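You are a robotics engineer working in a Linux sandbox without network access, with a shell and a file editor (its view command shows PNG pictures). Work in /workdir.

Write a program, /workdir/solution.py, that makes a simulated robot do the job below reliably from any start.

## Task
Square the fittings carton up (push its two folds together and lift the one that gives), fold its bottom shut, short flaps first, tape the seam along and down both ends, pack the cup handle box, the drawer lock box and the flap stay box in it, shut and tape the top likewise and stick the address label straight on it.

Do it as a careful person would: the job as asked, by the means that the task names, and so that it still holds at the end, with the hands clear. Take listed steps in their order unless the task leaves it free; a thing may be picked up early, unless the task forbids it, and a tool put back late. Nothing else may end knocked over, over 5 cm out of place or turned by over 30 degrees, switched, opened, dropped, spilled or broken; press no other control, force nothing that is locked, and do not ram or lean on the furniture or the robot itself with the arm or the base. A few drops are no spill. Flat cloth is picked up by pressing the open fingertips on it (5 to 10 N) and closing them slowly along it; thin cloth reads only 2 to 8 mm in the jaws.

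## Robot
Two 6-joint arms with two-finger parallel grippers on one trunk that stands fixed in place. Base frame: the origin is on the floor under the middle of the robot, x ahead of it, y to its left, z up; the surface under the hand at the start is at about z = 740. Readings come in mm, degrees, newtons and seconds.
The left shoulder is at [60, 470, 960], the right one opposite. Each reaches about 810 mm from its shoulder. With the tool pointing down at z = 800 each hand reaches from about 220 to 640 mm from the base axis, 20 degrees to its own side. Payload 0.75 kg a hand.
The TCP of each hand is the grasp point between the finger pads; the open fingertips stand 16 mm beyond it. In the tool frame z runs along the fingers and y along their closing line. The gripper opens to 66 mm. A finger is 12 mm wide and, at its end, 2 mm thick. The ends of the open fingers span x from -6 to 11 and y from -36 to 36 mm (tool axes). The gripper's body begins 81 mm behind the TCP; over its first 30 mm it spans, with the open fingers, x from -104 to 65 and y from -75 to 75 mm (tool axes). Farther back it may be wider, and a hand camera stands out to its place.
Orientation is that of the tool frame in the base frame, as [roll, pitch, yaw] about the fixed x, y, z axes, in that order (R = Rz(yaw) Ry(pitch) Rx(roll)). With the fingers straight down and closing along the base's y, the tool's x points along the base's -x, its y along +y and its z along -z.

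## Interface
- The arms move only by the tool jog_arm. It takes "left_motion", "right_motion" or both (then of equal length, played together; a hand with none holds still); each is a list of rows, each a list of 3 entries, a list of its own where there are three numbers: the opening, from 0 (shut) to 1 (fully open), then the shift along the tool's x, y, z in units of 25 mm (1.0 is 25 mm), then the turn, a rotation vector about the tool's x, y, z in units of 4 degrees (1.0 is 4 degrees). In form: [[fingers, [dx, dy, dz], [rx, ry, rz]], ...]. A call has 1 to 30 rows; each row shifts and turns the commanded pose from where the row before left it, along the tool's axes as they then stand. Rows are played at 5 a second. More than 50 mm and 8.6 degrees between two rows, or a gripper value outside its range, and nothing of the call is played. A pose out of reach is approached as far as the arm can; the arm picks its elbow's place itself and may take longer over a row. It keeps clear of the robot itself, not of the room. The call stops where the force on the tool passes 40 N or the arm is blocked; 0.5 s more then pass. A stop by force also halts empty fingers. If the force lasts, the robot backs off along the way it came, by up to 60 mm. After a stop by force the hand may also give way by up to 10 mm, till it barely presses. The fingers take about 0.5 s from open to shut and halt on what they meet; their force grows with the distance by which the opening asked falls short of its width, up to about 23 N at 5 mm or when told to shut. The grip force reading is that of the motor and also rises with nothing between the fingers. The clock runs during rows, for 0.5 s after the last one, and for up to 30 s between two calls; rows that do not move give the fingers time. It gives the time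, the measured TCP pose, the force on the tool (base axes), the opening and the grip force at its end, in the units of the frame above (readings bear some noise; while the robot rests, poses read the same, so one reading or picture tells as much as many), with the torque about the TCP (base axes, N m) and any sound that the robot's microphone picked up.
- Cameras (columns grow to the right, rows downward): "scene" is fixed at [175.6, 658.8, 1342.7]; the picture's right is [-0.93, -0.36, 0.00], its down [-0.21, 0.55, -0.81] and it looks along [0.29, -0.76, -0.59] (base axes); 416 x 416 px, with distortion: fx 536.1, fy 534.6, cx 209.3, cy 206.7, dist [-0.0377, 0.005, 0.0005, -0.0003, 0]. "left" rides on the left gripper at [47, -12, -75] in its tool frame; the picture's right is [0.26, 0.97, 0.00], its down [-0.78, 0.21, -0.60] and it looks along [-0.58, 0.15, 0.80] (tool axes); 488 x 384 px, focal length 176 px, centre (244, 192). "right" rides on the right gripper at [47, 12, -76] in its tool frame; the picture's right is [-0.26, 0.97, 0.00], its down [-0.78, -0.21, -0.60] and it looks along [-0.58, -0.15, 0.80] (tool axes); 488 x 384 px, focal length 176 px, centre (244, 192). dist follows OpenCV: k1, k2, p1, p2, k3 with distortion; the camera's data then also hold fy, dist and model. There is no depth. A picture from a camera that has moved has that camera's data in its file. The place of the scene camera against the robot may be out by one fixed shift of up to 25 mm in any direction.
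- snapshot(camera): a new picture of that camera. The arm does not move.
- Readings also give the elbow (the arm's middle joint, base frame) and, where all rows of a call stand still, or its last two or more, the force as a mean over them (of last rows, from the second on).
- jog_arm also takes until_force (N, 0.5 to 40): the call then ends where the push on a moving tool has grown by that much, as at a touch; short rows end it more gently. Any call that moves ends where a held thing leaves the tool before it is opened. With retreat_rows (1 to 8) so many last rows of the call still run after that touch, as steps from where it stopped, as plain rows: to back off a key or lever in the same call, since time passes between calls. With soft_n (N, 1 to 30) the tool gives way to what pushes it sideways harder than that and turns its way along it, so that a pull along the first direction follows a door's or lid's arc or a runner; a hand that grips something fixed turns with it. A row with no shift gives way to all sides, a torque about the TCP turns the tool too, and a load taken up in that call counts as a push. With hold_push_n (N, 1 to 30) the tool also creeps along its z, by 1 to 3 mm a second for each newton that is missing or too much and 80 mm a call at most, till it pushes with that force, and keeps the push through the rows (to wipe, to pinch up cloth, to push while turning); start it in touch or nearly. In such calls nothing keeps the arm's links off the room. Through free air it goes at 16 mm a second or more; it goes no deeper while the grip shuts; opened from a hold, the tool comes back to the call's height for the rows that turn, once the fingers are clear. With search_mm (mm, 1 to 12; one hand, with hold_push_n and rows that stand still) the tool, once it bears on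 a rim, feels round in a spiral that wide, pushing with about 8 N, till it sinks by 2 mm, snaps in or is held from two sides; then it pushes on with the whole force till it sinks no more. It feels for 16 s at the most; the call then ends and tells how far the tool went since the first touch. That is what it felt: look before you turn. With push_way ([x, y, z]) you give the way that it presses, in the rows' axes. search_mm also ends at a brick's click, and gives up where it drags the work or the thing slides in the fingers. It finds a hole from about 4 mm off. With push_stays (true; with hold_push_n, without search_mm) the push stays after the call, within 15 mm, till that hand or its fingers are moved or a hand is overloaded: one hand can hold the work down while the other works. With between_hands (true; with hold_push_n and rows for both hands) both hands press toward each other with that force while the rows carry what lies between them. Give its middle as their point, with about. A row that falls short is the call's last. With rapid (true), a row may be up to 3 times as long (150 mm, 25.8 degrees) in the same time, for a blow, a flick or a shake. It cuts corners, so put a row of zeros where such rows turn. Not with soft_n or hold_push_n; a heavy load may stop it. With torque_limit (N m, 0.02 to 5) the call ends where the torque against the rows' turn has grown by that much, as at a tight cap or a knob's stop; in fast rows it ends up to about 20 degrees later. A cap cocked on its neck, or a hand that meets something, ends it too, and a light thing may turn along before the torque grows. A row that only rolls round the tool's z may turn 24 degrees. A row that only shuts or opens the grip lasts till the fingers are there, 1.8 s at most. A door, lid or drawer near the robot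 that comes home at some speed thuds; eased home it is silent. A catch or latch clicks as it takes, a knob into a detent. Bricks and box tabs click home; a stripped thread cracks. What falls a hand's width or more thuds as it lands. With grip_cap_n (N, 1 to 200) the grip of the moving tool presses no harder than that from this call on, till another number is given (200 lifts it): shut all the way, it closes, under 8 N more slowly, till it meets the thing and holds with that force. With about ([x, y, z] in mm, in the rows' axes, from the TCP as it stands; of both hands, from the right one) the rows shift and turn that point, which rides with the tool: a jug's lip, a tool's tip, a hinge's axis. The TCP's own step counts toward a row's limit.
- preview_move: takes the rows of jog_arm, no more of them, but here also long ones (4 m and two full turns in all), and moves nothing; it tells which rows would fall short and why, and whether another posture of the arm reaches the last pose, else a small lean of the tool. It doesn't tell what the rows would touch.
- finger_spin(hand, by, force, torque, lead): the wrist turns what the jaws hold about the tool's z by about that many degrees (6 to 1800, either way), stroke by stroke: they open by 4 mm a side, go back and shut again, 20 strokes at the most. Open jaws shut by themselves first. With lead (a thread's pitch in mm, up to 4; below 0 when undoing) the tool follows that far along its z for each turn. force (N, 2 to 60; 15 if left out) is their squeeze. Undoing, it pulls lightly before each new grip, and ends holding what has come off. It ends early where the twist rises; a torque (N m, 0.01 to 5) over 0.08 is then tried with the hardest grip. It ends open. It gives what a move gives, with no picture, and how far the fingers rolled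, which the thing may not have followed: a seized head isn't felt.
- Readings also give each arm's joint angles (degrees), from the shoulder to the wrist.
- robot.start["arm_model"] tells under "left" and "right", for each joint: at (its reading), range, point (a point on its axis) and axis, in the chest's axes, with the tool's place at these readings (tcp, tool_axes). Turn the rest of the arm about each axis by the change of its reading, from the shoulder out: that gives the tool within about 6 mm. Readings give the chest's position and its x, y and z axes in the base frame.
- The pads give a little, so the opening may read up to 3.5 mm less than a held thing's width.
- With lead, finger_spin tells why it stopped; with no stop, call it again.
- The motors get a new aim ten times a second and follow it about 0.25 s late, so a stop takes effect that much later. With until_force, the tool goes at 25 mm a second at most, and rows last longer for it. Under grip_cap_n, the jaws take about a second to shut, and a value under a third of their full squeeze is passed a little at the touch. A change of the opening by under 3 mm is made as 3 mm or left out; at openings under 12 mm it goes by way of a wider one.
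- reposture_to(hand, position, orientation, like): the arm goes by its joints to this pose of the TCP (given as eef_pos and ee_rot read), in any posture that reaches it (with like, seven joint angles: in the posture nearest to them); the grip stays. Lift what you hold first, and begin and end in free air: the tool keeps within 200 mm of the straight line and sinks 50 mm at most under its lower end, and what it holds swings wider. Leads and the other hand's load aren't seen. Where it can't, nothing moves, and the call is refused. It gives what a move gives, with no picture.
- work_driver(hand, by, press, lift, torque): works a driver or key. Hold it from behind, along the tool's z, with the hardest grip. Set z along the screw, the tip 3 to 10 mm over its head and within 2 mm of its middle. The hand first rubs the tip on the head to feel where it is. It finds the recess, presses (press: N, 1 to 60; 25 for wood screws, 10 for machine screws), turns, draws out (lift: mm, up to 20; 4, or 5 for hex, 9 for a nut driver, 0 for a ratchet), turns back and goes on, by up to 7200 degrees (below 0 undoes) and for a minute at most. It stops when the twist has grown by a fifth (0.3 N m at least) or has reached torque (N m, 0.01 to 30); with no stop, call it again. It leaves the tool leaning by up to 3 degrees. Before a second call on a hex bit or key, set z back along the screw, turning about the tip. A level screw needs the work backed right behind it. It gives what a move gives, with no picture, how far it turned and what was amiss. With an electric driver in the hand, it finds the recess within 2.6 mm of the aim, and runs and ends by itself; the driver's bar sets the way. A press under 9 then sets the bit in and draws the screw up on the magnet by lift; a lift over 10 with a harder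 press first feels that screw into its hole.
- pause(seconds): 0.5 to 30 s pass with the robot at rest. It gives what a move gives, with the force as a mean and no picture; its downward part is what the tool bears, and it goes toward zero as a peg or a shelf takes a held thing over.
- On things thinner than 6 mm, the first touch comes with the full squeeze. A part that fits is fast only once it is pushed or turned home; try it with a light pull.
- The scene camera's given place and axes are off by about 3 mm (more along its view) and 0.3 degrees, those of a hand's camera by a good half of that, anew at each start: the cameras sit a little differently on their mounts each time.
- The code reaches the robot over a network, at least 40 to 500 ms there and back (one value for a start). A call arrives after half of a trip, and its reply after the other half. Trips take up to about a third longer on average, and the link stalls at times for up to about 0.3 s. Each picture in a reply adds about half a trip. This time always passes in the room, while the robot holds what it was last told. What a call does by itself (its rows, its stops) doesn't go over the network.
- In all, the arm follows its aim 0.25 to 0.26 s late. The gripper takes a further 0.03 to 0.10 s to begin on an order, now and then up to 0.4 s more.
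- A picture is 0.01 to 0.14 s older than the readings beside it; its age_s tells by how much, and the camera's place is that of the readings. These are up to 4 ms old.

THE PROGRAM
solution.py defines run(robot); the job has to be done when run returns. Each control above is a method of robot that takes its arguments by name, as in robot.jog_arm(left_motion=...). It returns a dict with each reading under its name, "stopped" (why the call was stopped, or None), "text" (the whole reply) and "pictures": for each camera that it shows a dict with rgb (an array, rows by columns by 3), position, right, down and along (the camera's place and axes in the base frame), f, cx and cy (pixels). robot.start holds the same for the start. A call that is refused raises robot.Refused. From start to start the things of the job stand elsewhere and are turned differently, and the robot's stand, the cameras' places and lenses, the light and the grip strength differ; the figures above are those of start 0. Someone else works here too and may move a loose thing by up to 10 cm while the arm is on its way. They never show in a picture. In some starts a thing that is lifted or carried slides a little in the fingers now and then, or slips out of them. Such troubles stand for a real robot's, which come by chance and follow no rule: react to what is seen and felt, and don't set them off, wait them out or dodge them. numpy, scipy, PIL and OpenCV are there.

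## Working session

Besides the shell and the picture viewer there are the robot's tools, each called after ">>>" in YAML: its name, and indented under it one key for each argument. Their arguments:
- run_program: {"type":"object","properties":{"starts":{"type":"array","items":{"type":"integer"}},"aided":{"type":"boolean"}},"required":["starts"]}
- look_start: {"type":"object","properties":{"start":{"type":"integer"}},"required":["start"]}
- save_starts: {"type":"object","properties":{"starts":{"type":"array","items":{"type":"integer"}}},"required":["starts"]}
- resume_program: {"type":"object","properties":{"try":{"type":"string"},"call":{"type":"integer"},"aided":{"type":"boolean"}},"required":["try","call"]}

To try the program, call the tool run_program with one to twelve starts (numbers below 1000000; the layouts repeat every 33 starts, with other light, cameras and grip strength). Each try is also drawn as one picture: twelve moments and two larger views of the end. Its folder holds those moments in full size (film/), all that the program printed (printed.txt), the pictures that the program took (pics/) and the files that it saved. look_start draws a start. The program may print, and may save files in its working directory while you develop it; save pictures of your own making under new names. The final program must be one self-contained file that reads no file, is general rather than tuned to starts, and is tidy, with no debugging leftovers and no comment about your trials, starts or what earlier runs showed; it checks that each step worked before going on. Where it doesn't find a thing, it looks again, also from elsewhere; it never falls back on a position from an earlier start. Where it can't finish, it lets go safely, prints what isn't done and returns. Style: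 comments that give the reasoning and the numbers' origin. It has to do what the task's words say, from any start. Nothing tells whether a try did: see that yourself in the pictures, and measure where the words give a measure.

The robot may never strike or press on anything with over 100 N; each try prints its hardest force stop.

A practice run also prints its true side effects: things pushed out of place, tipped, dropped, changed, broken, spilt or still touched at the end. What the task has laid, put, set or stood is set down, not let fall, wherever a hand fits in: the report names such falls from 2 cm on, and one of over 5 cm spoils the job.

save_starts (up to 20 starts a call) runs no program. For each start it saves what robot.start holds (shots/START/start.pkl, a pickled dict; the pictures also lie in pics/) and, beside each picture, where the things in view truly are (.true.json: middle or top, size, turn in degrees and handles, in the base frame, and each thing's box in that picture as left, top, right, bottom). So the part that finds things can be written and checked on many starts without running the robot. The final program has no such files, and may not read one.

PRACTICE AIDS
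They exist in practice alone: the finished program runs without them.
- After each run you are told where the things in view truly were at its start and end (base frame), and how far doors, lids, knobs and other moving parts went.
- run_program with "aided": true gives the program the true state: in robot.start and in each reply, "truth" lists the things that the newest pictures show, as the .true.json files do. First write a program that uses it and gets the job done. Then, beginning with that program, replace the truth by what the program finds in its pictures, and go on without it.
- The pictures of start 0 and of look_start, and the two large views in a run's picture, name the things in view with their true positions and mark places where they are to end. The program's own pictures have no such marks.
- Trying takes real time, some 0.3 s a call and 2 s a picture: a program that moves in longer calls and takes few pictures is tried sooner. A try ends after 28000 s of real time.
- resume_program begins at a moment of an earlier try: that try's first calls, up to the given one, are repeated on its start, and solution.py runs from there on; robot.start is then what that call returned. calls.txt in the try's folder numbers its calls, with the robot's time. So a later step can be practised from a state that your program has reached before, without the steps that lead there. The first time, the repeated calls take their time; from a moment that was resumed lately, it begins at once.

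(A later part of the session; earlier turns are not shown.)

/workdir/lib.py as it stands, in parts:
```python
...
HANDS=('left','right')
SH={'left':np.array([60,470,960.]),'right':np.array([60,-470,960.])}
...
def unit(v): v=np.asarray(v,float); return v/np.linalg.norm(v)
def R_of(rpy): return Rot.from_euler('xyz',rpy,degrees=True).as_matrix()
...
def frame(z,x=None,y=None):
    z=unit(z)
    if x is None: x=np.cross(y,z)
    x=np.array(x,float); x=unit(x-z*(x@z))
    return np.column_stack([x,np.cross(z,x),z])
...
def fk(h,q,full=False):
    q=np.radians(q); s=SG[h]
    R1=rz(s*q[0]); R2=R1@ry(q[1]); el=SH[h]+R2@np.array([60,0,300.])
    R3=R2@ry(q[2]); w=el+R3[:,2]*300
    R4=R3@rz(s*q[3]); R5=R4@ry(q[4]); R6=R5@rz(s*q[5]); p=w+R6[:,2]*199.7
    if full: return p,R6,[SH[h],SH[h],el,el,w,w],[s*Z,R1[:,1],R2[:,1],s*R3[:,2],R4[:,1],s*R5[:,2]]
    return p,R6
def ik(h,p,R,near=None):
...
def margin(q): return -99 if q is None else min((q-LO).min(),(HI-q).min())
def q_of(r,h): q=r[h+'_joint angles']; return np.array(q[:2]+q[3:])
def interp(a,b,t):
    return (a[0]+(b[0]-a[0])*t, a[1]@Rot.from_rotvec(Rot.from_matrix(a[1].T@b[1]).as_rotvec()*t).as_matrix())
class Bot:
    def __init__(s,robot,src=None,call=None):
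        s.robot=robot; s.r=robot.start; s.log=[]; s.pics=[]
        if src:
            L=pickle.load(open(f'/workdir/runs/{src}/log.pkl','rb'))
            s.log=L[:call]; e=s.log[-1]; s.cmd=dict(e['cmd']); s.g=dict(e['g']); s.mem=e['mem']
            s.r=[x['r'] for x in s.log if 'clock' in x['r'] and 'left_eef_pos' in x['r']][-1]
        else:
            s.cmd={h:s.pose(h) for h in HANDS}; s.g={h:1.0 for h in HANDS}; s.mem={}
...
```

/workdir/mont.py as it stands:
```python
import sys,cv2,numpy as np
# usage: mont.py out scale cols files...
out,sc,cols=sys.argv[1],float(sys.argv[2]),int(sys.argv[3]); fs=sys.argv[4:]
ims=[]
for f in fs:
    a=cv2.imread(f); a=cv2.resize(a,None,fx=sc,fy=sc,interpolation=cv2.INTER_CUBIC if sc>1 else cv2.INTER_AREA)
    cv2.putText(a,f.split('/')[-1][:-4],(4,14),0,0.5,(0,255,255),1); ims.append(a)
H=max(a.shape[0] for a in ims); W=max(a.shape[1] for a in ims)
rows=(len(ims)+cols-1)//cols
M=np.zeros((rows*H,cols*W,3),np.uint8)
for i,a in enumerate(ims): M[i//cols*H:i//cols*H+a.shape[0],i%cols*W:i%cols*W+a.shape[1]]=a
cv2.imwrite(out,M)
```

```bash
cd /workdir; cat > tmp/trk.py <<'E'
import sys,glob; sys.path.insert(0,'/workdir')
from lib import *
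def gtorque(h,q):
    p,R,pts,ax=fk(h,q,True); el,w=pts[2],pts[4]
    ms=[(0.8,SH[h]+(el-SH[h])*0.7,1),(0.75,(el+w)/2,2),(0.45,w+R[:,2]*35,4),(0.6,w+R[:,2]*90-R[:,0]*15,5)]
    return np.array([sum(np.cross(c-pts[j],-Z*m*9.81)@ax[j] for m,c,k in ms if k>=j)/1000 for j in range(6)])
import cv2
img=np.full((600,1500,3),255,np.uint8)
for run,col in (('005_start27',0),('005_start30',1)):
  L=pickle.load(open(f'runs/{run}/log.pkl','rb'))
  for h in HANDS:
    rows=[]; prev=None
    for e in L:
        if e['name']!='jog': continue
        c=e['cmd'][h]; qm=q_of(e['r'],h)
        if prev is not None and np.linalg.norm(prev[0]-c[0])>1:
            qc=ik(h,*c,qm); qp=ik(h,*interp(prev,c,0.7),qm); qm2=ik(h,np.array(e['r'][h+'_eef_pos']),R_of(e['r'][h+'_ee_rot']),qm)
            rows.append((qm2-qc,qc-qp,gtorque(h,qc)))
        prev=c
    E,Dq,T=map(np.array,zip(*rows))
    for j in range(6):
        m=np.abs(Dq[:,j])>0.7
        A=np.c_[np.sign(Dq[m,j]),T[m,j],np.sign(Dq[m,j])*np.abs(T[m,j])] if j in(1,2,3,4) else np.sign(Dq[m,j])[:,None]
        x=np.linalg.lstsq(A,E[m,j],rcond=None)[0]; print(run[-2:],h,j+1,m.sum(),x,'res %.2f'%np.std(A@x-E[m,j]),'T',T[m,j].min().round(1),T[m,j].max().round(1))
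        for e,d,t in zip(E[:,j],Dq[:,j],T[:,j]):
            if abs(d)>.7:
                cv2.circle(img,(int(j%3*500+250+t*240/[1,12,7,2,2,.2][j]),int(j//3*300+150-e*60)),3,(255,0,0) if d>0 else (0,0,255),-1 if h=='left' else 1)
for j in range(6): cv2.line(img,(j%3*500,j//3*300+150),(j%3*500+490,j//3*300+150),(0,0,0)); cv2.line(img,(j%3*500+250,j//3*300+30),(j%3*500+250,j//3*300+270),(0,0,0))
cv2.imwrite('tmp/a.png',img)
E
python3 tmp/trk.py
```

```text
27 left 1 15 [0.] res 0.08 T 0.0 0.0
27 left 2 18 [-2.8   0.11  0.19] res 0.41 T 10.0 11.4
27 left 3 20 [-7.13 -0.2   1.59] res 0.83 T 4.3 4.7
27 left 4 21 [ 0.66  0.88 -1.83] res 0.26 T -0.5 -0.2
27 left 5 22 [-0.33  1.77  1.42] res 0.36 T -0.3 0.4
27 left 6 22 [-0.06] res 0.38 T -0.0 0.1
27 right 1 20 [-0.06] res 0.20 T 0.0 0.0
27 right 2 21 [-0.13  0.05 -0.08] res 0.15 T 4.1 9.2
27 right 3 21 [ 2.52 -0.04 -0.82] res 0.25 T 3.3 4.3
27 right 4 23 [ 0.12 -0.05 -1.02] res 0.32 T -0.4 0.4
27 right 5 22 [-0.24  0.07  0.  ] res 0.20 T -0.4 0.3
27 right 6 22 [-0.08] res 0.24 T -0.0 0.0
30 left 1 15 [-0.02] res 0.11 T 0.0 0.0
30 left 2 18 [-2.33  0.11  0.15] res 0.41 T 10.0 11.4
30 left 3 20 [-1.66 -0.22  0.4 ] res 0.72 T 4.3 4.7
30 left 4 21 [ 0.5   1.64 -1.34] res 0.39 T -0.5 -0.2
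30 left 5 22 [-0.08  1.68  0.06] res 0.39 T -0.3 0.4
30 left 6 22 [-0.01] res 0.44 T -0.0 0.1
30 right 1 21 [-0.03] res 0.16 T 0.0 0.0
30 right 2 21 [-0.22  0.04 -0.07] res 0.19 T 4.1 9.2
30 right 3 20 [ 1.07  0.02 -0.43] res 0.17 T 3.3 4.3
30 right 4 23 [ 0.36 -0.88 -2.22] res 0.43 T -0.4 0.4
30 right 5 23 [-0.36  0.22  0.74] res 0.22 T -0.4 0.3
30 right 6 22 [-0.08] res 0.39 T -0.0 0.0
```

View /workdir/tmp/a.png

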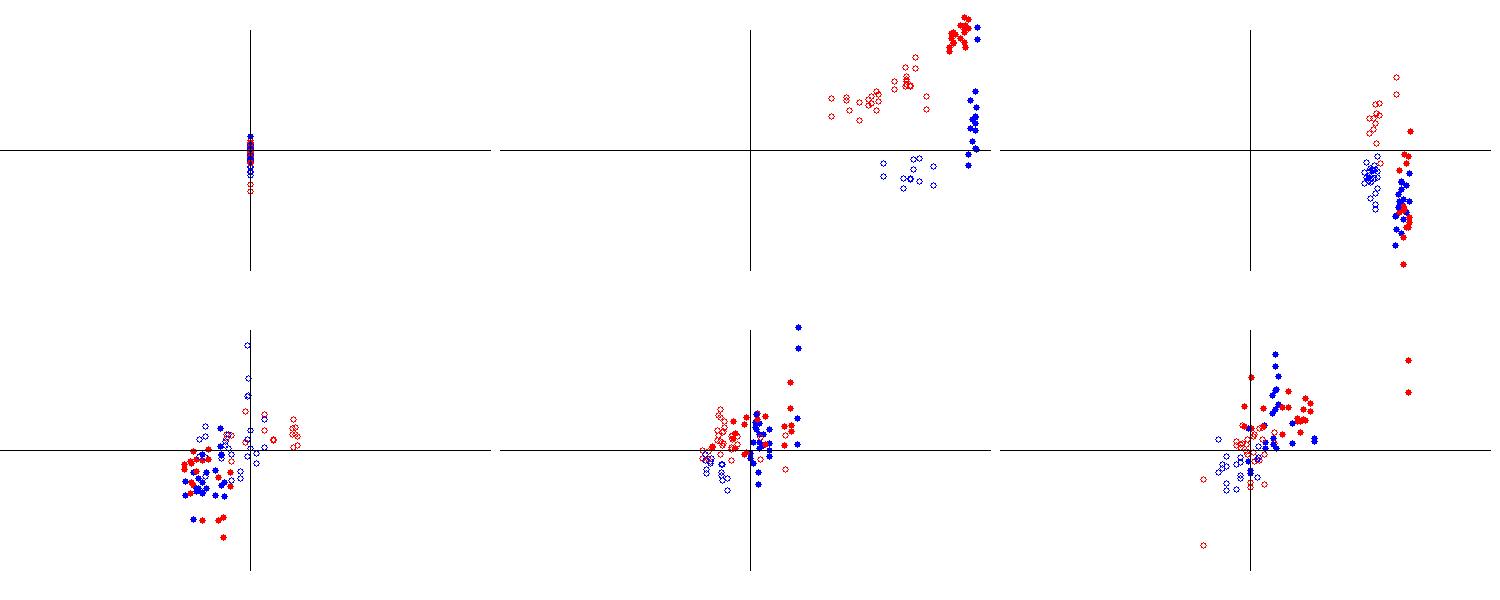

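```bash
cd /workdir
python3 - <<'E'
s=open('/workdir/lib.py').read()
i=s.index('class Bot:')
s=s[:i]+'''def tip(p,R,d=16,x=0,y=0): return np.asarray(p,float)-R@np.array([x,y,d])
def shoulder_load(h,q):
    p,R,pts,ax=fk(h,q,True); el,w=pts[2],pts[4]; rad=np.cross(ax[1],Z)
    return 9.81e-3*sum(m*((c-SH[h])@rad) for m,c in((0.8,SH[h]+(el-SH[h])*0.7),(0.75,(el+w)/2),(1.05,w+R[:,2]*66)))
OFF={27:dict(left=[-1.1,-0.3,0.1,2.1,1.0,1.2],right=[-1.4,0,-0.4,3.2,1.5,-1.6]),30:dict(left=[-.4,0,.3,1.5,-.5,3.6],right=[.6,-.1,.2,-1.6,-.1,0])}
LOG=None
def say(*a):
    global LOG
    if LOG is None: LOG=open('log.txt','w',buffering=1)
    print(*a,file=LOG)
class Bot:
    def __init__(s,robot,src=None,call=None,off=27):
        import glob
        s.robot=robot; s.r=robot.start; s.log=[]; s.off={h:np.array(OFF[off][h]) for h in HANDS}
        if src:
            L=pickle.load(open(glob.glob(f'/workdir/runs/{src}*/log.pkl')[0],'rb'))
            s.log=L[:call]; e=s.log[-1]; s.cmd=dict(e['cmd']); s.g=dict(e['g']); s.mem=e['mem']; s.aim=dict(e['aim']); s.dir=dict(e['dir']); s.q=dict(e['q'])
            s.r=[x['r'] for x in s.log if 'left_eef_pos' in x['r']][-1]
        else:
            s.cmd={h:s.read(h) for h in HANDS}; s.g={h:1.0 for h in HANDS}; s.mem={}
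            s.aim={h:s.pose(h) for h in HANDS}; s.dir={h:np.zeros(6) for h in HANDS}; s.q={h:q_of(s.r,h)+s.off[h] for h in HANDS}
        s.truth={t['name']:t for t in robot.start.get('truth',[])}
    def read(s,h): return np.array(s.r[h+'_eef_pos']),R_of(s.r[h+'_ee_rot'])
    def pose(s,h):
        q=q_of(s.r,h); p0,R0=fk(h,q); p1,R1=fk(h,q+s.off[h]); p,R=s.read(h); return p+p1-p0,R1@R0.T@R
    def call(s,name,**k):
        r=getattr(s.robot,name)(**k)
        if 'left_eef_pos' in r: s.r=r
        s.last=r
        for t in r.get('truth',[]): s.truth[t['name']]=t
        return r
    def rec(s,name,r):
        s.log.append(dict(name=name,cmd=dict(s.cmd),g=dict(s.g),mem=dict(s.mem),aim=dict(s.aim),dir=dict(s.dir),q=dict(s.q),r={k:v for k,v in r.items() if k!='pictures'}))
        pickle.dump(s.log,open('log.pkl','wb'))
    def snap(s,cam,tag=''):
        import cv2
        r=s.call('snapshot',camera=cam); s.rec('snapshot',r); p=r['pictures'][cam]
        n=len(s.log); os.makedirs('my',exist_ok=True)
        cv2.imwrite(f'my/{n:03d}_{cam}{tag}.png',p['rgb'][:,:,::-1])
        pickle.dump(dict(pic=p,cam=cam,r={k:v for k,v in s.r.items() if k!='pictures'},truth=r.get('truth'),cmd=dict(s.cmd),off=s.off),open(f'my/{n:03d}_{cam}{tag}.pkl','wb'))
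        return p
    def move(s,left=None,right=None,v=30,w=7,hold=1,quiet=False,**opt):
        """each a list of (p,R,g) waypoints in the true frame (entries may be None); lists are played together"""
        W={'left':left,'right':right}; W={h:([x] if isinstance(x,tuple) else x) for h,x in W.items() if x is not None}
        m=max(len(x) for x in W.values()); seq={h:[] for h in W}; cur={h:s.aim[h] for h in W}; g={h:s.g[h] for h in W}
        for i in range(m):
            n=1; tg={}
            for h in W:
                wp=W[h][min(i,len(W[h])-1)]; tg[h]=(np.array(cur[h][0] if wp[0] is None else wp[0],float),cur[h][1] if wp[1] is None else wp[1])
                if len(wp)>2 and wp[2] is not None: g[h]=wp[2]
                n=max(n,int(np.ceil(np.linalg.norm(tg[h][0]-cur[h][0])/v)),int(np.ceil(np.degrees(Rot.from_matrix(cur[h][1].T@tg[h][1]).magnitude())/w)))
            for h in W:
                seq[h]+=[interp(cur[h],tg[h],(k+1)/n)+(g[h],) for k in range(n)]; cur[h]=tg[h]
        for h in W: seq[h]+=[seq[h][-1]]*hold
        N=len(next(iter(seq.values())))
        for k in range(0,N,30):
            a={}
            for h in W:
                rows=[]; p0,R0=s.cmd[h]; worst=99
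                for p,R,gg in seq[h][k:k+30]:
                    s.aim[h]=(p,R); q=ik(h,p,R,s.q[h]); worst=min(worst,margin(q))
                    if q is not None:
                        s.dir[h]=d=np.clip(s.dir[h]+(q-s.q[h])/0.4,-1,1); s.q[h]=q; T=shoulder_load(h,q)
                        e=-d*np.array([.08,.065*T+.22,.42,.2,.2,.1]); e[1]+=.065*T-.1
                        p,R=fk(h,q-s.off[h]-e)
                    rows.append([float(gg),(R0.T@(p-p0)/25).tolist(),(Rot.from_matrix(R0.T@R).as_rotvec(degrees=True)/4).tolist()]); p0,R0=p,R
                if worst<1: say('  !! reach',h,round(worst),s.q[h])
                a[h+'_motion']=rows; s.cmd[h]=(p0,R0); s.g[h]=gg
            r=s.call('jog_arm',**a,**opt)
            if r['stopped']:
                say('  STOP',r['stopped'])
                for h in W: s.sync(h)
            extra=[k for k in r if not any(k.startswith(x) for x in ('left_','right_','chest','clock','text','stopped','truth','pictures','left joints','right joints'))]
            if extra: say('  ',{k:r[k] for k in extra})
            s.rec('jog',r)
            if r['stopped']: break
        if not quiet:
            say(f"#{len(s.log)} t={r['clock']}",' | '.join(f"{h[0]} {s.aim[h][0].round()} err {(s.pose(h)[0]-s.aim[h][0]).round(1)} a{np.degrees(Rot.from_matrix(s.pose(h)[1]@s.aim[h][1].T).magnitude()):.1f} F {np.round(r.get(h+'_mean force',r[h+'_wrist_force']))} o {r[h+'_opening']}" for h in W))
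        return r
    def sync(s,h): s.cmd[h]=s.read(h); s.aim[h]=s.pose(h); s.q[h]=q_of(s.r,h)+s.off[h]
    def pause(s,t):
        r=s.call('pause',seconds=t); s.rec('pause',r); return r
    def show(s):
        o=[]
        for t in sorted(s.last.get('truth',[]),key=lambda t:t['name']):
            n=t['name']
            if 'now' in t: o.append(n.replace('fittings carton ','').replace(' flap','').replace(' bottom','B').replace(' top','T').replace(' wall','W')+'=%g'%t['now'])
            elif n in('fittings carton','red tape gun'): o.append(f"{n[-6:]} {np.array(t['centre'])} yaw {t['yaw']} tilt {t['tilt']}")
        say('   truth:','; '.join(o))
'''
open('/workdir/lib.py','w').write(s)
E
cat > solution.py <<'E'
import sys; sys.path.insert(0,'/workdir')
from lib import *
def lean(d,t,flip=False):
    d=unit(d); t=np.radians(t); return frame(d*np.sin(t)-Z*np.cos(t),(d*np.cos(t)+Z*np.sin(t))*(1 if flip else -1))
def run(robot):
    b=Bot(robot)
    RL=lean(-Y,35); RR=lean(Y,35)
    A=np.array([380,-43,744.]); B=np.array([380,-417,744.])
    b.move(left=(tip(A+[0,10,120],RL),RL),right=(tip(B+[0,-15,120],RR),RR))
    b.move(left=(tip(A+[0,10,0],RL),RL),right=(tip(B+[0,-15,1],RR),RR),v=15,hold=2)
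    b.snap('left'); b.snap('right'); b.snap('scene'); b.show()
    b.move(left=(tip(A+[0,0,0],RL),RL),right=(tip(B+[0,0,1],RR),RR),v=5,hold=2); b.show()
    for k in range(3):
        b.move(left=(tip(A+[0,-5*k-5,0],RL),RL),right=(tip(B+[0,5*k+5,1],RR),RR),v=3,hold=2); b.show()
    b.snap('right'); b.snap('left'); b.snap('scene')
    for th in (5,10,15,22,30,40,50,60):
        t=np.radians(th); p=np.array([380,-265-152*np.cos(t)+(15 if th<20 else 5),745+152*np.sin(t)])
        b.move(right=(tip(p,RR),RR),v=6,hold=2); b.show()
    b.snap('right'); b.snap('left'); b.snap('scene'); b.show()
E
cat > last.sh <<'E'
#!/bin/bash
ls -d /workdir/runs/[0-9]* | sort | tail -1
E
chmod +x last.sh
```

```text
(no output)
```

>>> run_program:
  starts: [27]
  aided: true

```text
start 27: the program ran to its end; ended at 27 s after 23 calls; force stops 0; side effects: fittings carton right is still touched; fittings carton back is still touched; fittings carton left is still touched; picture: runs/006_start27/film.png
truly, at the start (base frame, mm): fittings carton middle [380.0, -155.0, 742.0], turned -90.0 degrees; cup handle box middle [277.0, 168.0, 761.0], turned 119.0 degrees; fittings carton inside top [335.0, -155.0, 818.0], turned -90.0 degrees; drawer lock box middle [398.0, 225.0, 760.0], turned -78.0 degrees; flap stay box middle [404.0, 70.0, 757.0], turned -167.0 degrees; address label middle [505.0, 140.0, 815.0], turned -90.0 degrees; fittings carton back wall middle [380.0, -305.0, 751.0], turned to 178.0 degrees (shut 90.0, open 0.0); fittings carton back bottom flap middle [291.0, -305.0, 751.0], turned to 0.0 degrees (shut 90.0, open 0.0); fittings carton left wall middle [380.0, -120.0, 748.0], turned to 2.0 degrees (shut 90.0, open 0.0); fittings carton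 front bottom flap middle [291.0, -155.0, 742.0], turned to 0.0 degrees (shut 90.0, open 0.0); fittings carton left bottom flap middle [295.0, -120.0, 748.0], turned to 0.0 degrees (shut 90.0, open 0.0); fittings carton back top flap middle [469.0, -305.0, 751.0], turned to 0.0 degrees (shut 90.0, open 0.0); fittings carton front top flap middle [469.0, -155.0, 742.0], turned to 0.0 degrees (shut 90.0, open 0.0); fittings carton left top flap middle [465.0, -120.0, 748.0], turned to 0.0 degrees (shut 90.0, open 0.0); label feeder middle [531.0, 140.0, 777.0], turned -90.0 degrees; leaflet middle [739.0, -230.0, 873.0], turned -90.0 degrees
truly, at the end (base frame, mm): fittings carton middle [394.0, -163.0, 742.0], turned -90.0 degrees; cup handle box middle [277.0, 168.0, 761.0], turned 119.0 degrees; flap stay box middle [404.0, 70.0, 757.0], turned -167.0 degrees; address label middle [505.0, 140.0, 815.0], turned -90.0 degrees; fittings carton left wall middle [395.0, -84.0, 812.0], turned to 63.4 degrees (shut 90.0, open 0.0); fittings carton right wall middle [394.0, -308.0, 810.0], turned to 63.4 degrees (shut 90.0, open 0.0); fittings carton left top flap middle [479.0, -85.0, 812.0], turned to 0.0 degrees (shut 90.0, open 0.0); fittings carton left bottom flap middle [310.0, -84.0, 812.0], turned to 0.0 degrees (shut 90.0, open 0.0); fittings carton right bottom flap middle [309.0, -308.0, 810.0], turned to -0.0 degrees (shut 90.0, open 0.0); fittings carton back wall middle [394.0, -230.0, 880.0], turned to 116.6 degrees (shut 90.0, open 0.0); fittings carton right top flap middle [479.0, -308.0, 810.0], turned to -0.0 degrees (shut 90.0, open 0.0); fittings carton back bottom flap middle [306.0, -229.0, 880.0], turned to 0.0 degrees (shut 90.0, open 0.0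); fittings carton front top flap middle [483.0, -163.0, 742.0], turned to 0.0 degrees (shut 90.0, open 0.0); fittings carton front bottom flap middle [306.0, -163.0, 742.0], turned to 0.1 degrees (shut 90.0, open 0.0); fittings carton back top flap middle [483.0, -230.0, 880.0], turned to 0.0 degrees (shut 90.0, open 0.0); label feeder middle [531.0, 140.0, 777.0], turned -90.0 degrees
truly, parts that move: fittings carton back wall turns from 90 (shut) to 0 (open) degrees: 178 at the start, 116.6 to 178 on the way, 116.6 at the end; fittings carton back bottom flap turns from 90 (shut) to 0 (open) degrees: 0 at the start, 0 to 0 on the way, 0 at the end; fittings carton left wall turns from 90 (shut) to 0 (open) degrees: 2 at the start, 2 to 63.4 on the way, 63.4 at the end; fittings carton front bottom flap turns from 90 (shut) to 0 (open) degrees: 0 at the start, 0 to 0.1 on the way, 0.1 at the end; fittings carton left bottom flap turns from 90 (shut) to 0 (open) degrees: 0 at the start, 0 to 0 on the way, 0 at the end; fittings carton back top flap turns from 90 (shut) to 0 (open) degrees: 0 at the start, 0 to 0 on the way, 0 at the end; fittings carton front top flap turns from 90 (shut) to 0 (open) degrees: 0 at the start, 0 to 0 on the way, 0 at the end; fittings carton left top flap turns from 90 (shut) to 0 (open) degrees: 0 at the start, 0 to 0 on the way, 0 at the end
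```

```bash
cd /workdir; d=$(./last.sh); cat $d/log.txt; python3 mont.py tmp/a.png 1 3 $d/my/*.png
```

```text
#1 t=3.6 l [380. -24. 877.] err [ 0.8 -0.   0.3] a0.2 F [-2.  3.  1.] o 65.9 | r [ 380. -441.  877.] err [0.7 3.4 0.2] a0.8 F [-3.  1.  1.] o 65.9
#2 t=6.1 l [380. -24. 757.] err [0.4 1.3 1. ] a0.4 F [-3.  4.  3.] o 65.9 | r [ 380. -441.  758.] err [-0.7  3.7  1.7] a1.0 F [-4. -1.  6.] o 65.1
   truth: carton [ 380. -155.  742.] yaw -90.0 tilt 0; backT=0; backW=178; frontT=0; leftB=0; leftT=0; leftW=2; rightB=-0; rightT=-0; rightW=2; pe gun [ 404. -566.  769.] yaw 10.0 tilt 0
#6 t=8.1 l [380. -34. 757.] err [1.3 0.5 1.1] a0.3 F [-3.  5.  2.] o 65.9 | r [ 380. -426.  758.] err [2.4 0.1 1.6] a0.9 F [ 1. -4.  1.] o 65.9
   truth: carton [ 380. -154.  742.] yaw -91.0 tilt 0; backT=0; backW=178; frontT=0; leftB=0; leftT=0; leftW=2; rightB=-0; rightT=-0; rightW=2; pe gun [ 404. -566.  769.] yaw 10.0 tilt 0
#7 t=9.4 l [380. -39. 757.] err [3.8 4.1 1. ] a0.3 F [-5. 11.  6.] o 65.9 | r [ 380. -421.  758.] err [ 3.9 -5.3  1.1] a1.2 F [ 2. -7.  2.] o 65.9
   truth: carton [ 382. -155.  742.] yaw -91.0 tilt 0; backT=0; backW=178; frontT=0; leftB=0; leftT=0; leftW=2; rightB=-0; rightT=-0; rightW=2; pe gun [ 404. -566.  769.] yaw 10.0 tilt 0
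#8 t=10.8 l [380. -44. 757.] err [8.6 8.  1.2] a0.6 F [-6. 15.  8.] o 65.9 | r [ 380. -416.  758.] err [  4.9 -11.4   1.4] a1.8 F [  2. -11.   4.] o 65.9
   truth: carton [ 386. -156.  742.] yaw -91.0 tilt 0; backT=0; backW=178; frontT=0; leftB=0; leftT=0; leftW=2; rightB=-0; rightT=-0; rightW=2; pe gun [ 404. -566.  769.] yaw 10.0 tilt 0
#9 t=12.1 l [380. -49. 757.] err [12.  11.6  1.1] a1.1 F [-6. 19. 11.] o 65.9 | r [ 380. -411.  758.] err [  6.8 -17.4   1.4] a2.2 F [  2. -15.   4.] o 65.9
   truth: carton [ 389. -157.  742.] yaw -91.0 tilt 0; backT=0; backW=178; frontT=0; leftB=0; leftT=0; leftW=2; rightB=-0; rightT=-0; rightW=2; pe gun [ 404. -566.  769.] yaw 10.0 tilt 0
#13 t=14.0 r [ 380. -411.  771.] err [  4.9 -17.5   0.2] a2.1 F [  2. -13.  -2.] o 65.9
   truth: carton [ 390. -157.  745.] yaw -91.0 tilt 2; backT=0; backW=178; frontT=0; leftB=0; leftT=0; leftW=2; rightB=-0; rightT=-0; rightW=2; pe gun [ 404. -566.  769.] yaw 10.0 tilt 0
#14 t=15.6 r [ 380. -409.  785.] err [  5.3 -18.3  -0.5] a2.1 F [  2. -13.  -3.] o 65.9
   truth: carton [ 391. -157.  748.] yaw -91.0 tilt 3; backW=178; frontB=0.1; frontT=0; leftB=0; leftT=0; leftW=2; rightB=-0; rightT=-0; rightW=2; pe gun [ 404. -566.  769.] yaw 10.0 tilt 0
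#15 t=17.1 r [ 380. -406.  797.] err [  5.4 -19.8   0.9] a2.2 F [  3. -14.  -2.] o 65.9
   truth: carton [ 391. -157.  753.] yaw -91.0 tilt 6; backW=178; frontB=0.1; frontT=0; leftB=0; leftT=0; leftW=2; rightB=-0; rightT=-0; rightW=2; pe gun [ 404. -566.  769.] yaw 10.0 tilt 0
#16 t=18.9 r [ 380. -410.  815.] err [  2.4 -13.7   0.2] a1.5 F [  1. -10.  -2.] o 65.9
   truth: carton [ 392. -157.  758.] yaw -91.0 tilt 8; backB=0; backW=178; frontT=0; leftB=0; leftT=0; leftW=2; rightB=-0; rightT=-0; rightW=2; pe gun [ 404. -566.  769.] yaw 10.0 tilt 0
#17 t=20.6 r [ 380. -401.  834.] err [  2.8 -19.4  -0.2] a1.8 F [ -0. -13.   0.] o 65.9
   truth: carton [ 393. -156.  763.] yaw -91.0 tilt 11; backB=0; backW=178; frontB=0.1; frontT=0; leftB=0; leftT=0; leftW=2.1; rightB=-0; rightT=-0; rightW=2
#18 t=22.6 r [ 380. -386.  856.] err [  7.1 -28.1   1.3] a2.9 F [  0. -18.   2.] o 65.9
   truth: carton [ 393. -154.  770.] yaw -91.0 tilt 15; backB=0; backW=178; frontB=0.1; frontT=0; leftB=0; leftT=0; leftW=2.1; rightB=-0; rightT=-0; rightW=2
#19 t=24.6 r [ 380. -367.  875.] err [ 3.4 -5.7  1.6] a0.7 F [ 0. -4. -0.] o 65.9
   truth: carton [ 395. -161.  742.] yaw -90.0 tilt 0; backB=0; backW=127.1; frontB=0.1; frontT=0; leftB=0; leftT=0; leftW=52.9; rightB=-0; rightT=-0; rightW=52.9
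#20 t=26.6 r [ 380. -345.  890.] err [ 2.  -5.7  1.1] a0.5 F [ 0. -3.  0.] o 65.9
   truth: carton [ 394. -163.  742.] yaw -90.0 tilt 0; backB=0; backW=116.7; frontB=0.1; frontT=0; leftB=0; leftT=0; leftW=63.3; rightB=-0; rightT=-0; rightW=63.3
   truth: carton [ 394. -163.  742.] yaw -90.0 tilt 0; backB=0; backT=0; backW=116.6; frontB=0.1; frontT=0; leftB=0; leftT=0; leftW=63.4; rightB=-0; rightT=-0; rightW=63.4
```

View /workdir/tmp/a.png

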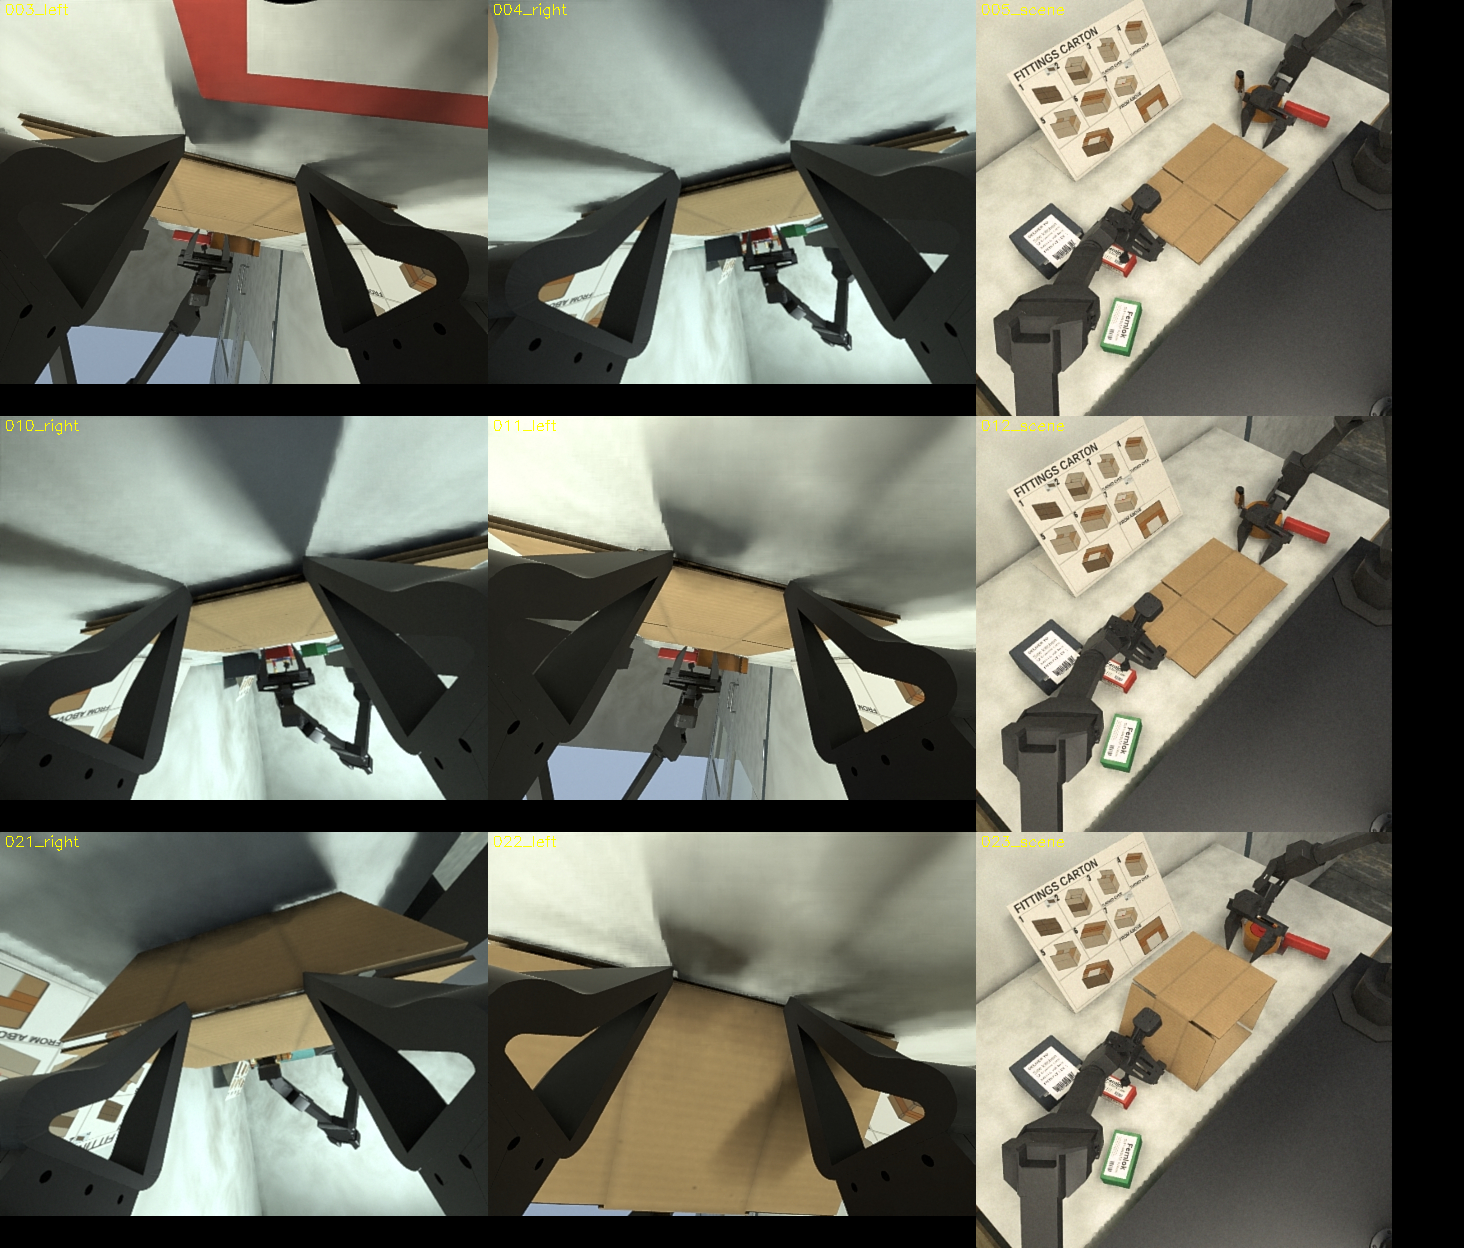

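```bash
cd /workdir; cat >> lib.py <<'E'
def lean(d,t,flip=False):
    d=unit(d); t=np.radians(t); return frame(d*np.sin(t)-Z*np.cos(t),(d*np.cos(t)+Z*np.sin(t))*(1 if flip else -1))
E
cat > solution.py <<'E'
import sys; sys.path.insert(0,'/workdir')
from lib import *
def run(robot):
    b=Bot(robot,'006',23)
    RL=lean(-Y,72); RR=lean(Y,50)
    def at(th,r=140): t=np.radians(th); return np.array([392,-273-r*np.cos(t)-2*np.sin(t),743+r*np.sin(t)])
    b.move(left=[(tip([392,-30,810],lean(-Y,35)),None),(tip([392,-45,800],RL),RL)],v=15); b.show()
    b.move(right=(tip(at(63),RR),RR),v=8); b.show()
    for th in (75,90):
        b.move(right=(tip(at(th),RR),RR),v=8); b.show()
    b.move(right=(tip(at(60),RR),RR),v=8,hold=4); b.show()
    b.pause(5); b.show()
    for th in (100,110,120,135):
        d=max(0,-57/np.tan(np.radians(th)))
        b.move(left=(tip([392,-50+d,800],RL),RL),right=(tip(at(th),RR),RR),v=8); b.show()
        if th in(110,135): b.snap('scene')
        b.move(right=(tip(at(70),RR),RR),v=12,hold=4); b.show()
    b.pause(20); b.show()
    b.snap('scene'); b.show()
E
```

```text
(no output)
```

>>> resume_program:
  try: "runs/006_start27"
  call: 23
  aided: true

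```text
start 27: the program ran to its end; ended at 92 s after 18 calls; force stops 0; side effects: none; picture: runs/007_start27/film.png
truly, at the start (base frame, mm): fittings carton middle [380.0, -155.0, 742.0], turned -90.0 degrees; cup handle box middle [277.0, 168.0, 761.0], turned 119.0 degrees; fittings carton inside top [335.0, -155.0, 818.0], turned -90.0 degrees; drawer lock box middle [398.0, 225.0, 760.0], turned -78.0 degrees; flap stay box middle [404.0, 70.0, 757.0], turned -167.0 degrees; address label middle [505.0, 140.0, 815.0], turned -90.0 degrees; fittings carton back wall middle [380.0, -305.0, 751.0], turned to 178.0 degrees (shut 90.0, open 0.0); fittings carton back bottom flap middle [291.0, -305.0, 751.0], turned to 0.0 degrees (shut 90.0, open 0.0); fittings carton left wall middle [380.0, -120.0, 748.0], turned to 2.0 degrees (shut 90.0, open 0.0); fittings carton front bottom flap middle [291.0, -155.0, 742.0], turned to 0.0 degrees (shut 90.0, open 0.0); fittings carton left bottom flap middle [295.0, -120.0, 748.0], turned to 0.0 degrees (shut 90.0, open 0.0); fittings carton back top flap middle [469.0, -305.0, 751.0], turned to 0.0 degrees (shut 90.0, open 0.0); fittings carton front top flap middle [469.0, -155.0, 742.0], turned to 0.0 degrees (shut 90.0, open 0.0); fittings carton left top flap middle [465.0, -120.0, 748.0], turned to 0.0 degrees (shut 90.0, open 0.0); label feeder middle [531.0, 140.0, 777.0], turned -90.0 degrees; leaflet middle [739.0, -230.0, 873.0], turned -90.0 degrees
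truly, at the end (base frame, mm): fittings carton middle [387.0, -129.0, 742.0], turned -90.0 degrees; cup handle box middle [277.0, 168.0, 761.0], turned 119.0 degrees; fittings carton inside top [342.0, -129.0, 818.0], turned -90.0 degrees; drawer lock box middle [398.0, 225.0, 760.0], turned -78.0 degrees; flap stay box middle [399.0, 81.0, 757.0], turned -171.0 degrees; address label middle [505.0, 140.0, 815.0], turned -90.0 degrees; fittings carton back wall middle [386.0, -271.0, 795.0], turned to 160.9 degrees (shut 90.0, open 0.0); fittings carton left wall middle [387.0, -89.0, 770.0], turned to 19.1 degrees (shut 90.0, open 0.0); fittings carton back top flap middle [475.0, -272.0, 795.0], turned to 0.0 degrees (shut 90.0, open 0.0); fittings carton left top flap middle [472.0, -90.0, 770.0], turned to 0.0 degrees (shut 90.0, open 0.0); fittings carton left bottom flap middle [302.0, -89.0, 770.0], turned to 0.0 degrees (shut 90.0, open 0.0); fittings carton back bottom flap middle [297.0, -270.0, 795.0], turned to 0.0 degrees (shut 90.0, open 0.0); fittings carton right bottom flap middle [301.0, -310.0, 766.0], turned to -0.0 degrees (shut 90.0, open 0.0); fittings carton front top flap middle [476.0, -130.0, 742.0], turned to 0.1 degrees (shut 90.0, open 0.0); fittings carton front bottom flap middle [298.0, -128.0, 742.0], turned to 0.1 degrees (shut 90.0, open 0.0); label feeder middle [531.0, 140.0, 777.0], turned -90.0 degrees
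truly, parts that move: fittings carton back wall turns from 90 (shut) to 0 (open) degrees: 178 at the start, 116.6 to 178 on the way, 160.9 at the end; fittings carton back bottom flap turns from 90 (shut) to 0 (open) degrees: 0 at the start, 0 to 0 on the way, 0 at the end; fittings carton left wall turns from 90 (shut) to 0 (open) degrees: 2 at the start, 2 to 63.4 on the way, 19.1 at the end; fittings carton front bottom flap turns from 90 (shut) to 0 (open) degrees: 0 at the start, 0 to 0.1 on the way, 0.1 at the end; fittings carton left bottom flap turns from 90 (shut) to 0 (open) degrees: 0 at the start, 0 to 0 on the way, 0 at the end; fittings carton back top flap turns from 90 (shut) to 0 (open) degrees: 0 at the start, 0 to 0 on the way, 0 at the end; fittings carton front top flap turns from 90 (shut) to 0 (open) degrees: 0 at the start, 0 to 0.1 on the way, 0.1 at the end; fittings carton left top flap turns from 90 (shut) to 0 (open) degrees: 0 at the start, 0 to 0 on the way, 0 at the end
```

```bash
cd /workdir; d=$(./last.sh); cut -c1-190 $d/log.txt; python3 mont.py tmp/a.png 1 3 $d/my/*.png
```

```text
#24 t=29.8 l [392. -30. 805.] err [ 1.6 -1.9  5.5] a1.1 F [-1.  3.  8.] o 65.9
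   truth: carton [ 387. -129.  742.] yaw -90.0 tilt 0; backB=0; backT=0; backW=160.9; frontB=0.1; frontT=0.1; leftB=0; leftT=0; leftW=19.1; rightB=-0
#25 t=31.2 r [ 392. -351.  878.] err [0.2 2.  1.5] a0.7 F [-3.  1.  1.] o 65.9
   truth: carton [ 387. -129.  742.] yaw -90.0 tilt 0; backB=0; backT=0; backW=160.9; frontB=0.1; frontT=0.1; leftB=0; leftT=0; leftW=19.1; rightB=-0
#26 t=32.8 r [ 392. -323.  889.] err [1.  1.2 1.7] a0.7 F [ 1.  0. -2.] o 65.9
   truth: carton [ 387. -129.  742.] yaw -90.0 tilt 0; backB=0; backT=0; backW=160.9; frontB=0.1; frontT=0.1; leftB=0; leftT=0; leftW=19.1; rightB=-0
#27 t=34.5 r [ 392. -287.  893.] err [-0.1  0.5  0. ] a0.4 F [ 1.  0. -3.] o 65.9
   truth: carton [ 387. -129.  742.] yaw -90.0 tilt 0; backB=0; backT=0; backW=160.9; frontB=0.1; frontT=0.1; leftB=0; leftT=0; leftW=19.1; rightB=-0
#28 t=37.9 r [ 392. -357.  875.] err [-1.   2.   0.6] a0.7 F [-1.  0.  1.] o 65.9
   truth: carton [ 387. -129.  742.] yaw -90.0 tilt 0; backB=0; backT=0; backW=160.9; frontB=0.1; frontT=0.1; leftB=0; leftT=0; leftW=19.1; rightB=-0
   truth: carton [ 387. -129.  742.] yaw -90.0 tilt 0; backB=0; backT=0; backW=160.9; frontB=0.1; frontT=0.1; leftB=0; leftT=0; leftW=19.1; rightB=-0
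#30 t=46.6 l [392. -25. 805.] err [-0.3 -5.4  7.5] a1.3 F [ 5. -4.  4.] o 65.9 | r [ 392. -263.  891.] err [-0.8  0.7  0.3] a0.5 F [ 1.  0. -2.] o 65.9
   truth: carton [ 387. -129.  742.] yaw -90.0 tilt 0; backB=0; backT=0; backW=160.9; frontB=0.1; frontT=0.1; leftB=0; leftT=0; leftW=19.1; rightB=-0
#31 t=49.4 r [ 392. -335.  885.] err [0.3 2.  2.7] a1.0 F [0. 0. 1.] o 65.9
   truth: carton [ 387. -129.  742.] yaw -90.0 tilt 0; backB=0; backT=0; backW=160.9; frontB=0.1; frontT=0.1; leftB=0; leftT=0; leftW=19.1; rightB=-0
#32 t=52.5 l [392. -14. 805.] err [-3.4 -5.9  5.9] a0.6 F [ 2. -4. -0.] o 65.9 | r [ 392. -239.  885.] err [-0.   0.3  1.1] a0.4 F [-2. -1.  1.] o 65.9
   truth: carton [ 387. -129.  742.] yaw -90.0 tilt 0; backB=0; backT=0; backW=160.9; frontB=0.1; frontT=0.1; leftB=0; leftT=0; leftW=19.1; rightB=-0
#34 t=55.6 r [ 392. -335.  885.] err [-3.6  1.7  0.4] a0.6 F [ 0.  0. -2.] o 65.9
   truth: carton [ 387. -129.  742.] yaw -90.0 tilt 0; backB=0; backT=0; backW=160.9; frontB=0.1; frontT=0.1; leftB=0; leftT=0; leftW=19.1; rightB=-0
#35 t=59.4 l [392.  -2. 805.] err [-4.5 -5.2  5.8] a0.4 F [ 2. -5. -1.] o 65.9 | r [ 392. -217.  875.] err [-0.7 -0.1  1.7] a0.4 F [-3. -1.  1.] o 65.9
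   truth: carton [ 387. -129.  742.] yaw -90.0 tilt 0; backB=0; backT=0; backW=160.9; frontB=0.1; frontT=0.1; leftB=0; leftT=0; leftW=19.1; rightB=-0
#36 t=62.7 r [ 392. -335.  885.] err [-2.5  1.7 -1. ] a0.8 F [ 1.  0. -2.] o 65.9
   truth: carton [ 387. -129.  742.] yaw -90.0 tilt 0; backB=0; backT=0; backW=160.9; frontB=0.1; frontT=0.1; leftB=0; leftT=0; leftW=19.1; rightB=-0
#37 t=67.3 l [392.  22. 805.] err [-3.6 -3.4  1.9] a0.3 F [ 2. -4. -2.] o 65.9 | r [ 392. -188.  852.] err [0.1 0.4 1.8] a0.3 F [-2. -0.  1.] o 65.9
   truth: carton [ 387. -129.  742.] yaw -90.0 tilt 0; backB=0; backT=0; backW=160.9; frontB=0.1; frontT=0.1; leftB=0; leftT=0; leftW=19.1; rightB=-0
#39 t=71.4 r [ 392. -335.  885.] err [-3.3  2.1 -0.3] a0.7 F [ 1.  0. -2.] o 65.9
   truth: carton [ 387. -129.  742.] yaw -90.0 tilt 0; backB=0; backT=0; backW=160.9; frontB=0.1; frontT=0.1; leftB=0; leftT=0; leftW=19.1; rightB=-0
   truth: carton [ 387. -129.  742.] yaw -90.0 tilt 0; backB=0; backT=0; backW=160.9; frontB=0.1; frontT=0.1; leftB=0; leftT=0; leftW=19.1; rightB=-0
   truth: carton [ 387. -129.  742.] yaw -90.0 tilt 0; backB=0; backT=0; backW=160.9; frontB=0.1; frontT=0.1; leftB=0; leftT=0; leftW=19.1; rightB=-0
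```

View /workdir/tmp/a.png

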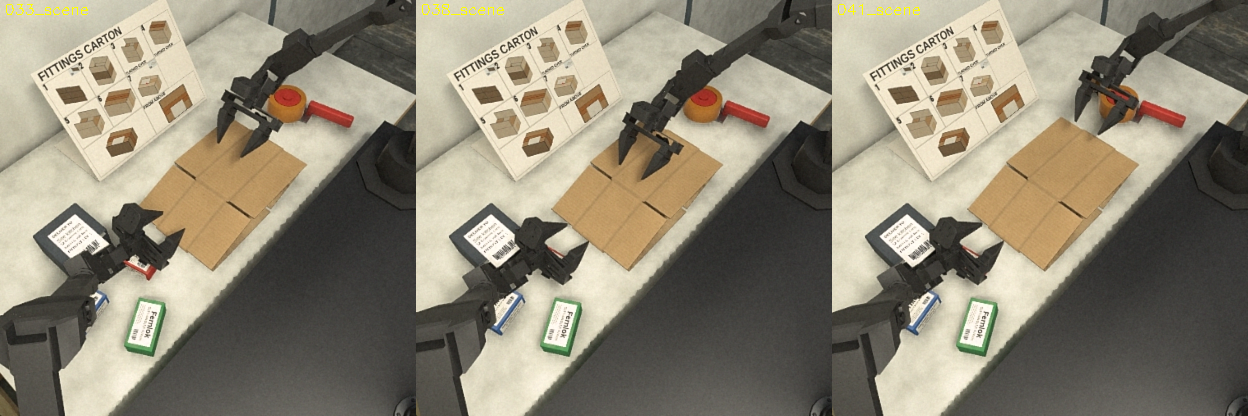

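```bash
cd /workdir
cat > exp.py <<'E'
from lib import *
def down(yaw): return frame(-Z,y=[np.cos(np.radians(yaw)),np.sin(np.radians(yaw)),0])
def best_down(h,p,yaw):
    return min((down(yaw),down(yaw+180)),key=lambda R:abs(ik(h,p,R)[5]))
def park(b,name,to,yaw):
    t=b.truth[name]; c=np.array(t['centre']); R=best_down('left',c,t['yaw']+90); c[2]=765
    b.move(left=[(c+[0,0,90],R,1.0)]); b.move(left=(c,R),v=15); b.move(left=(c,R,0.0),hold=3)
    p=np.array([*to,765.]); R2=best_down('left',p,yaw+90)
    b.move(left=[(c+[0,0,70],R),(p+[0,0,70],R2)]); b.move(left=(p,R2),v=15); b.move(left=[(p,R2,1.0)],hold=2); b.move(left=(p+[0,0,100],R2))
def carton(b):
    t=b.truth['fittings carton']; return np.array(t['centre']),b.truth['fittings carton left wall']['now']
E
cat > solution.py <<'E'
import sys; sys.path.insert(0,'/workdir')
from exp import *
def run(robot):
    b=Bot(robot)
    park(b,'flap stay box',(340,330),0)
    park(b,'drawer lock box',(450,320),0)
    RL=lean(-Y,48); RR=lean(Y,40)
    A=np.array([380,-43,746.]); B=np.array([380,-417,745.])
    b.move(left=(tip(A+[0,10,120],RL),RL),right=(tip(B+[0,-15,120],RR),RR))
    b.move(left=(tip(A+[0,12,0],RL),RL),right=(tip(B+[0,-15,0],RR),RR),v=15,hold=0)
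    b.move(left=(tip(A+[0,-10,0],RL),RL),right=(tip(B+[0,10,0],RR),RR),v=5,hold=1); b.show()
    def at(th,r=152,c=np.array([380,-265,743])): t=np.radians(th); return c+np.array([0,-r*np.cos(t),r*np.sin(t)])
    for th,dy in ((10,20),(20,20),(30,20),(40,15),(50,5),(70,0),(85,0),(97,0)):
        b.move(right=(tip(at(th,150)+Y*dy,RR),RR),v=8,hold=0); b.show()
    b.snap('scene')
    for th in (85,70,55,40):
        b.move(right=(tip(at(th,150),RR),RR),v=8,hold=0); b.show()
    b.move(left=(tip(A+[0,30,60],RL),RL),right=(tip(at(40,190),RR),RR)); b.show()
    b.pause(10); b.snap('scene'); b.show()
E
```

```text
(no output)
```

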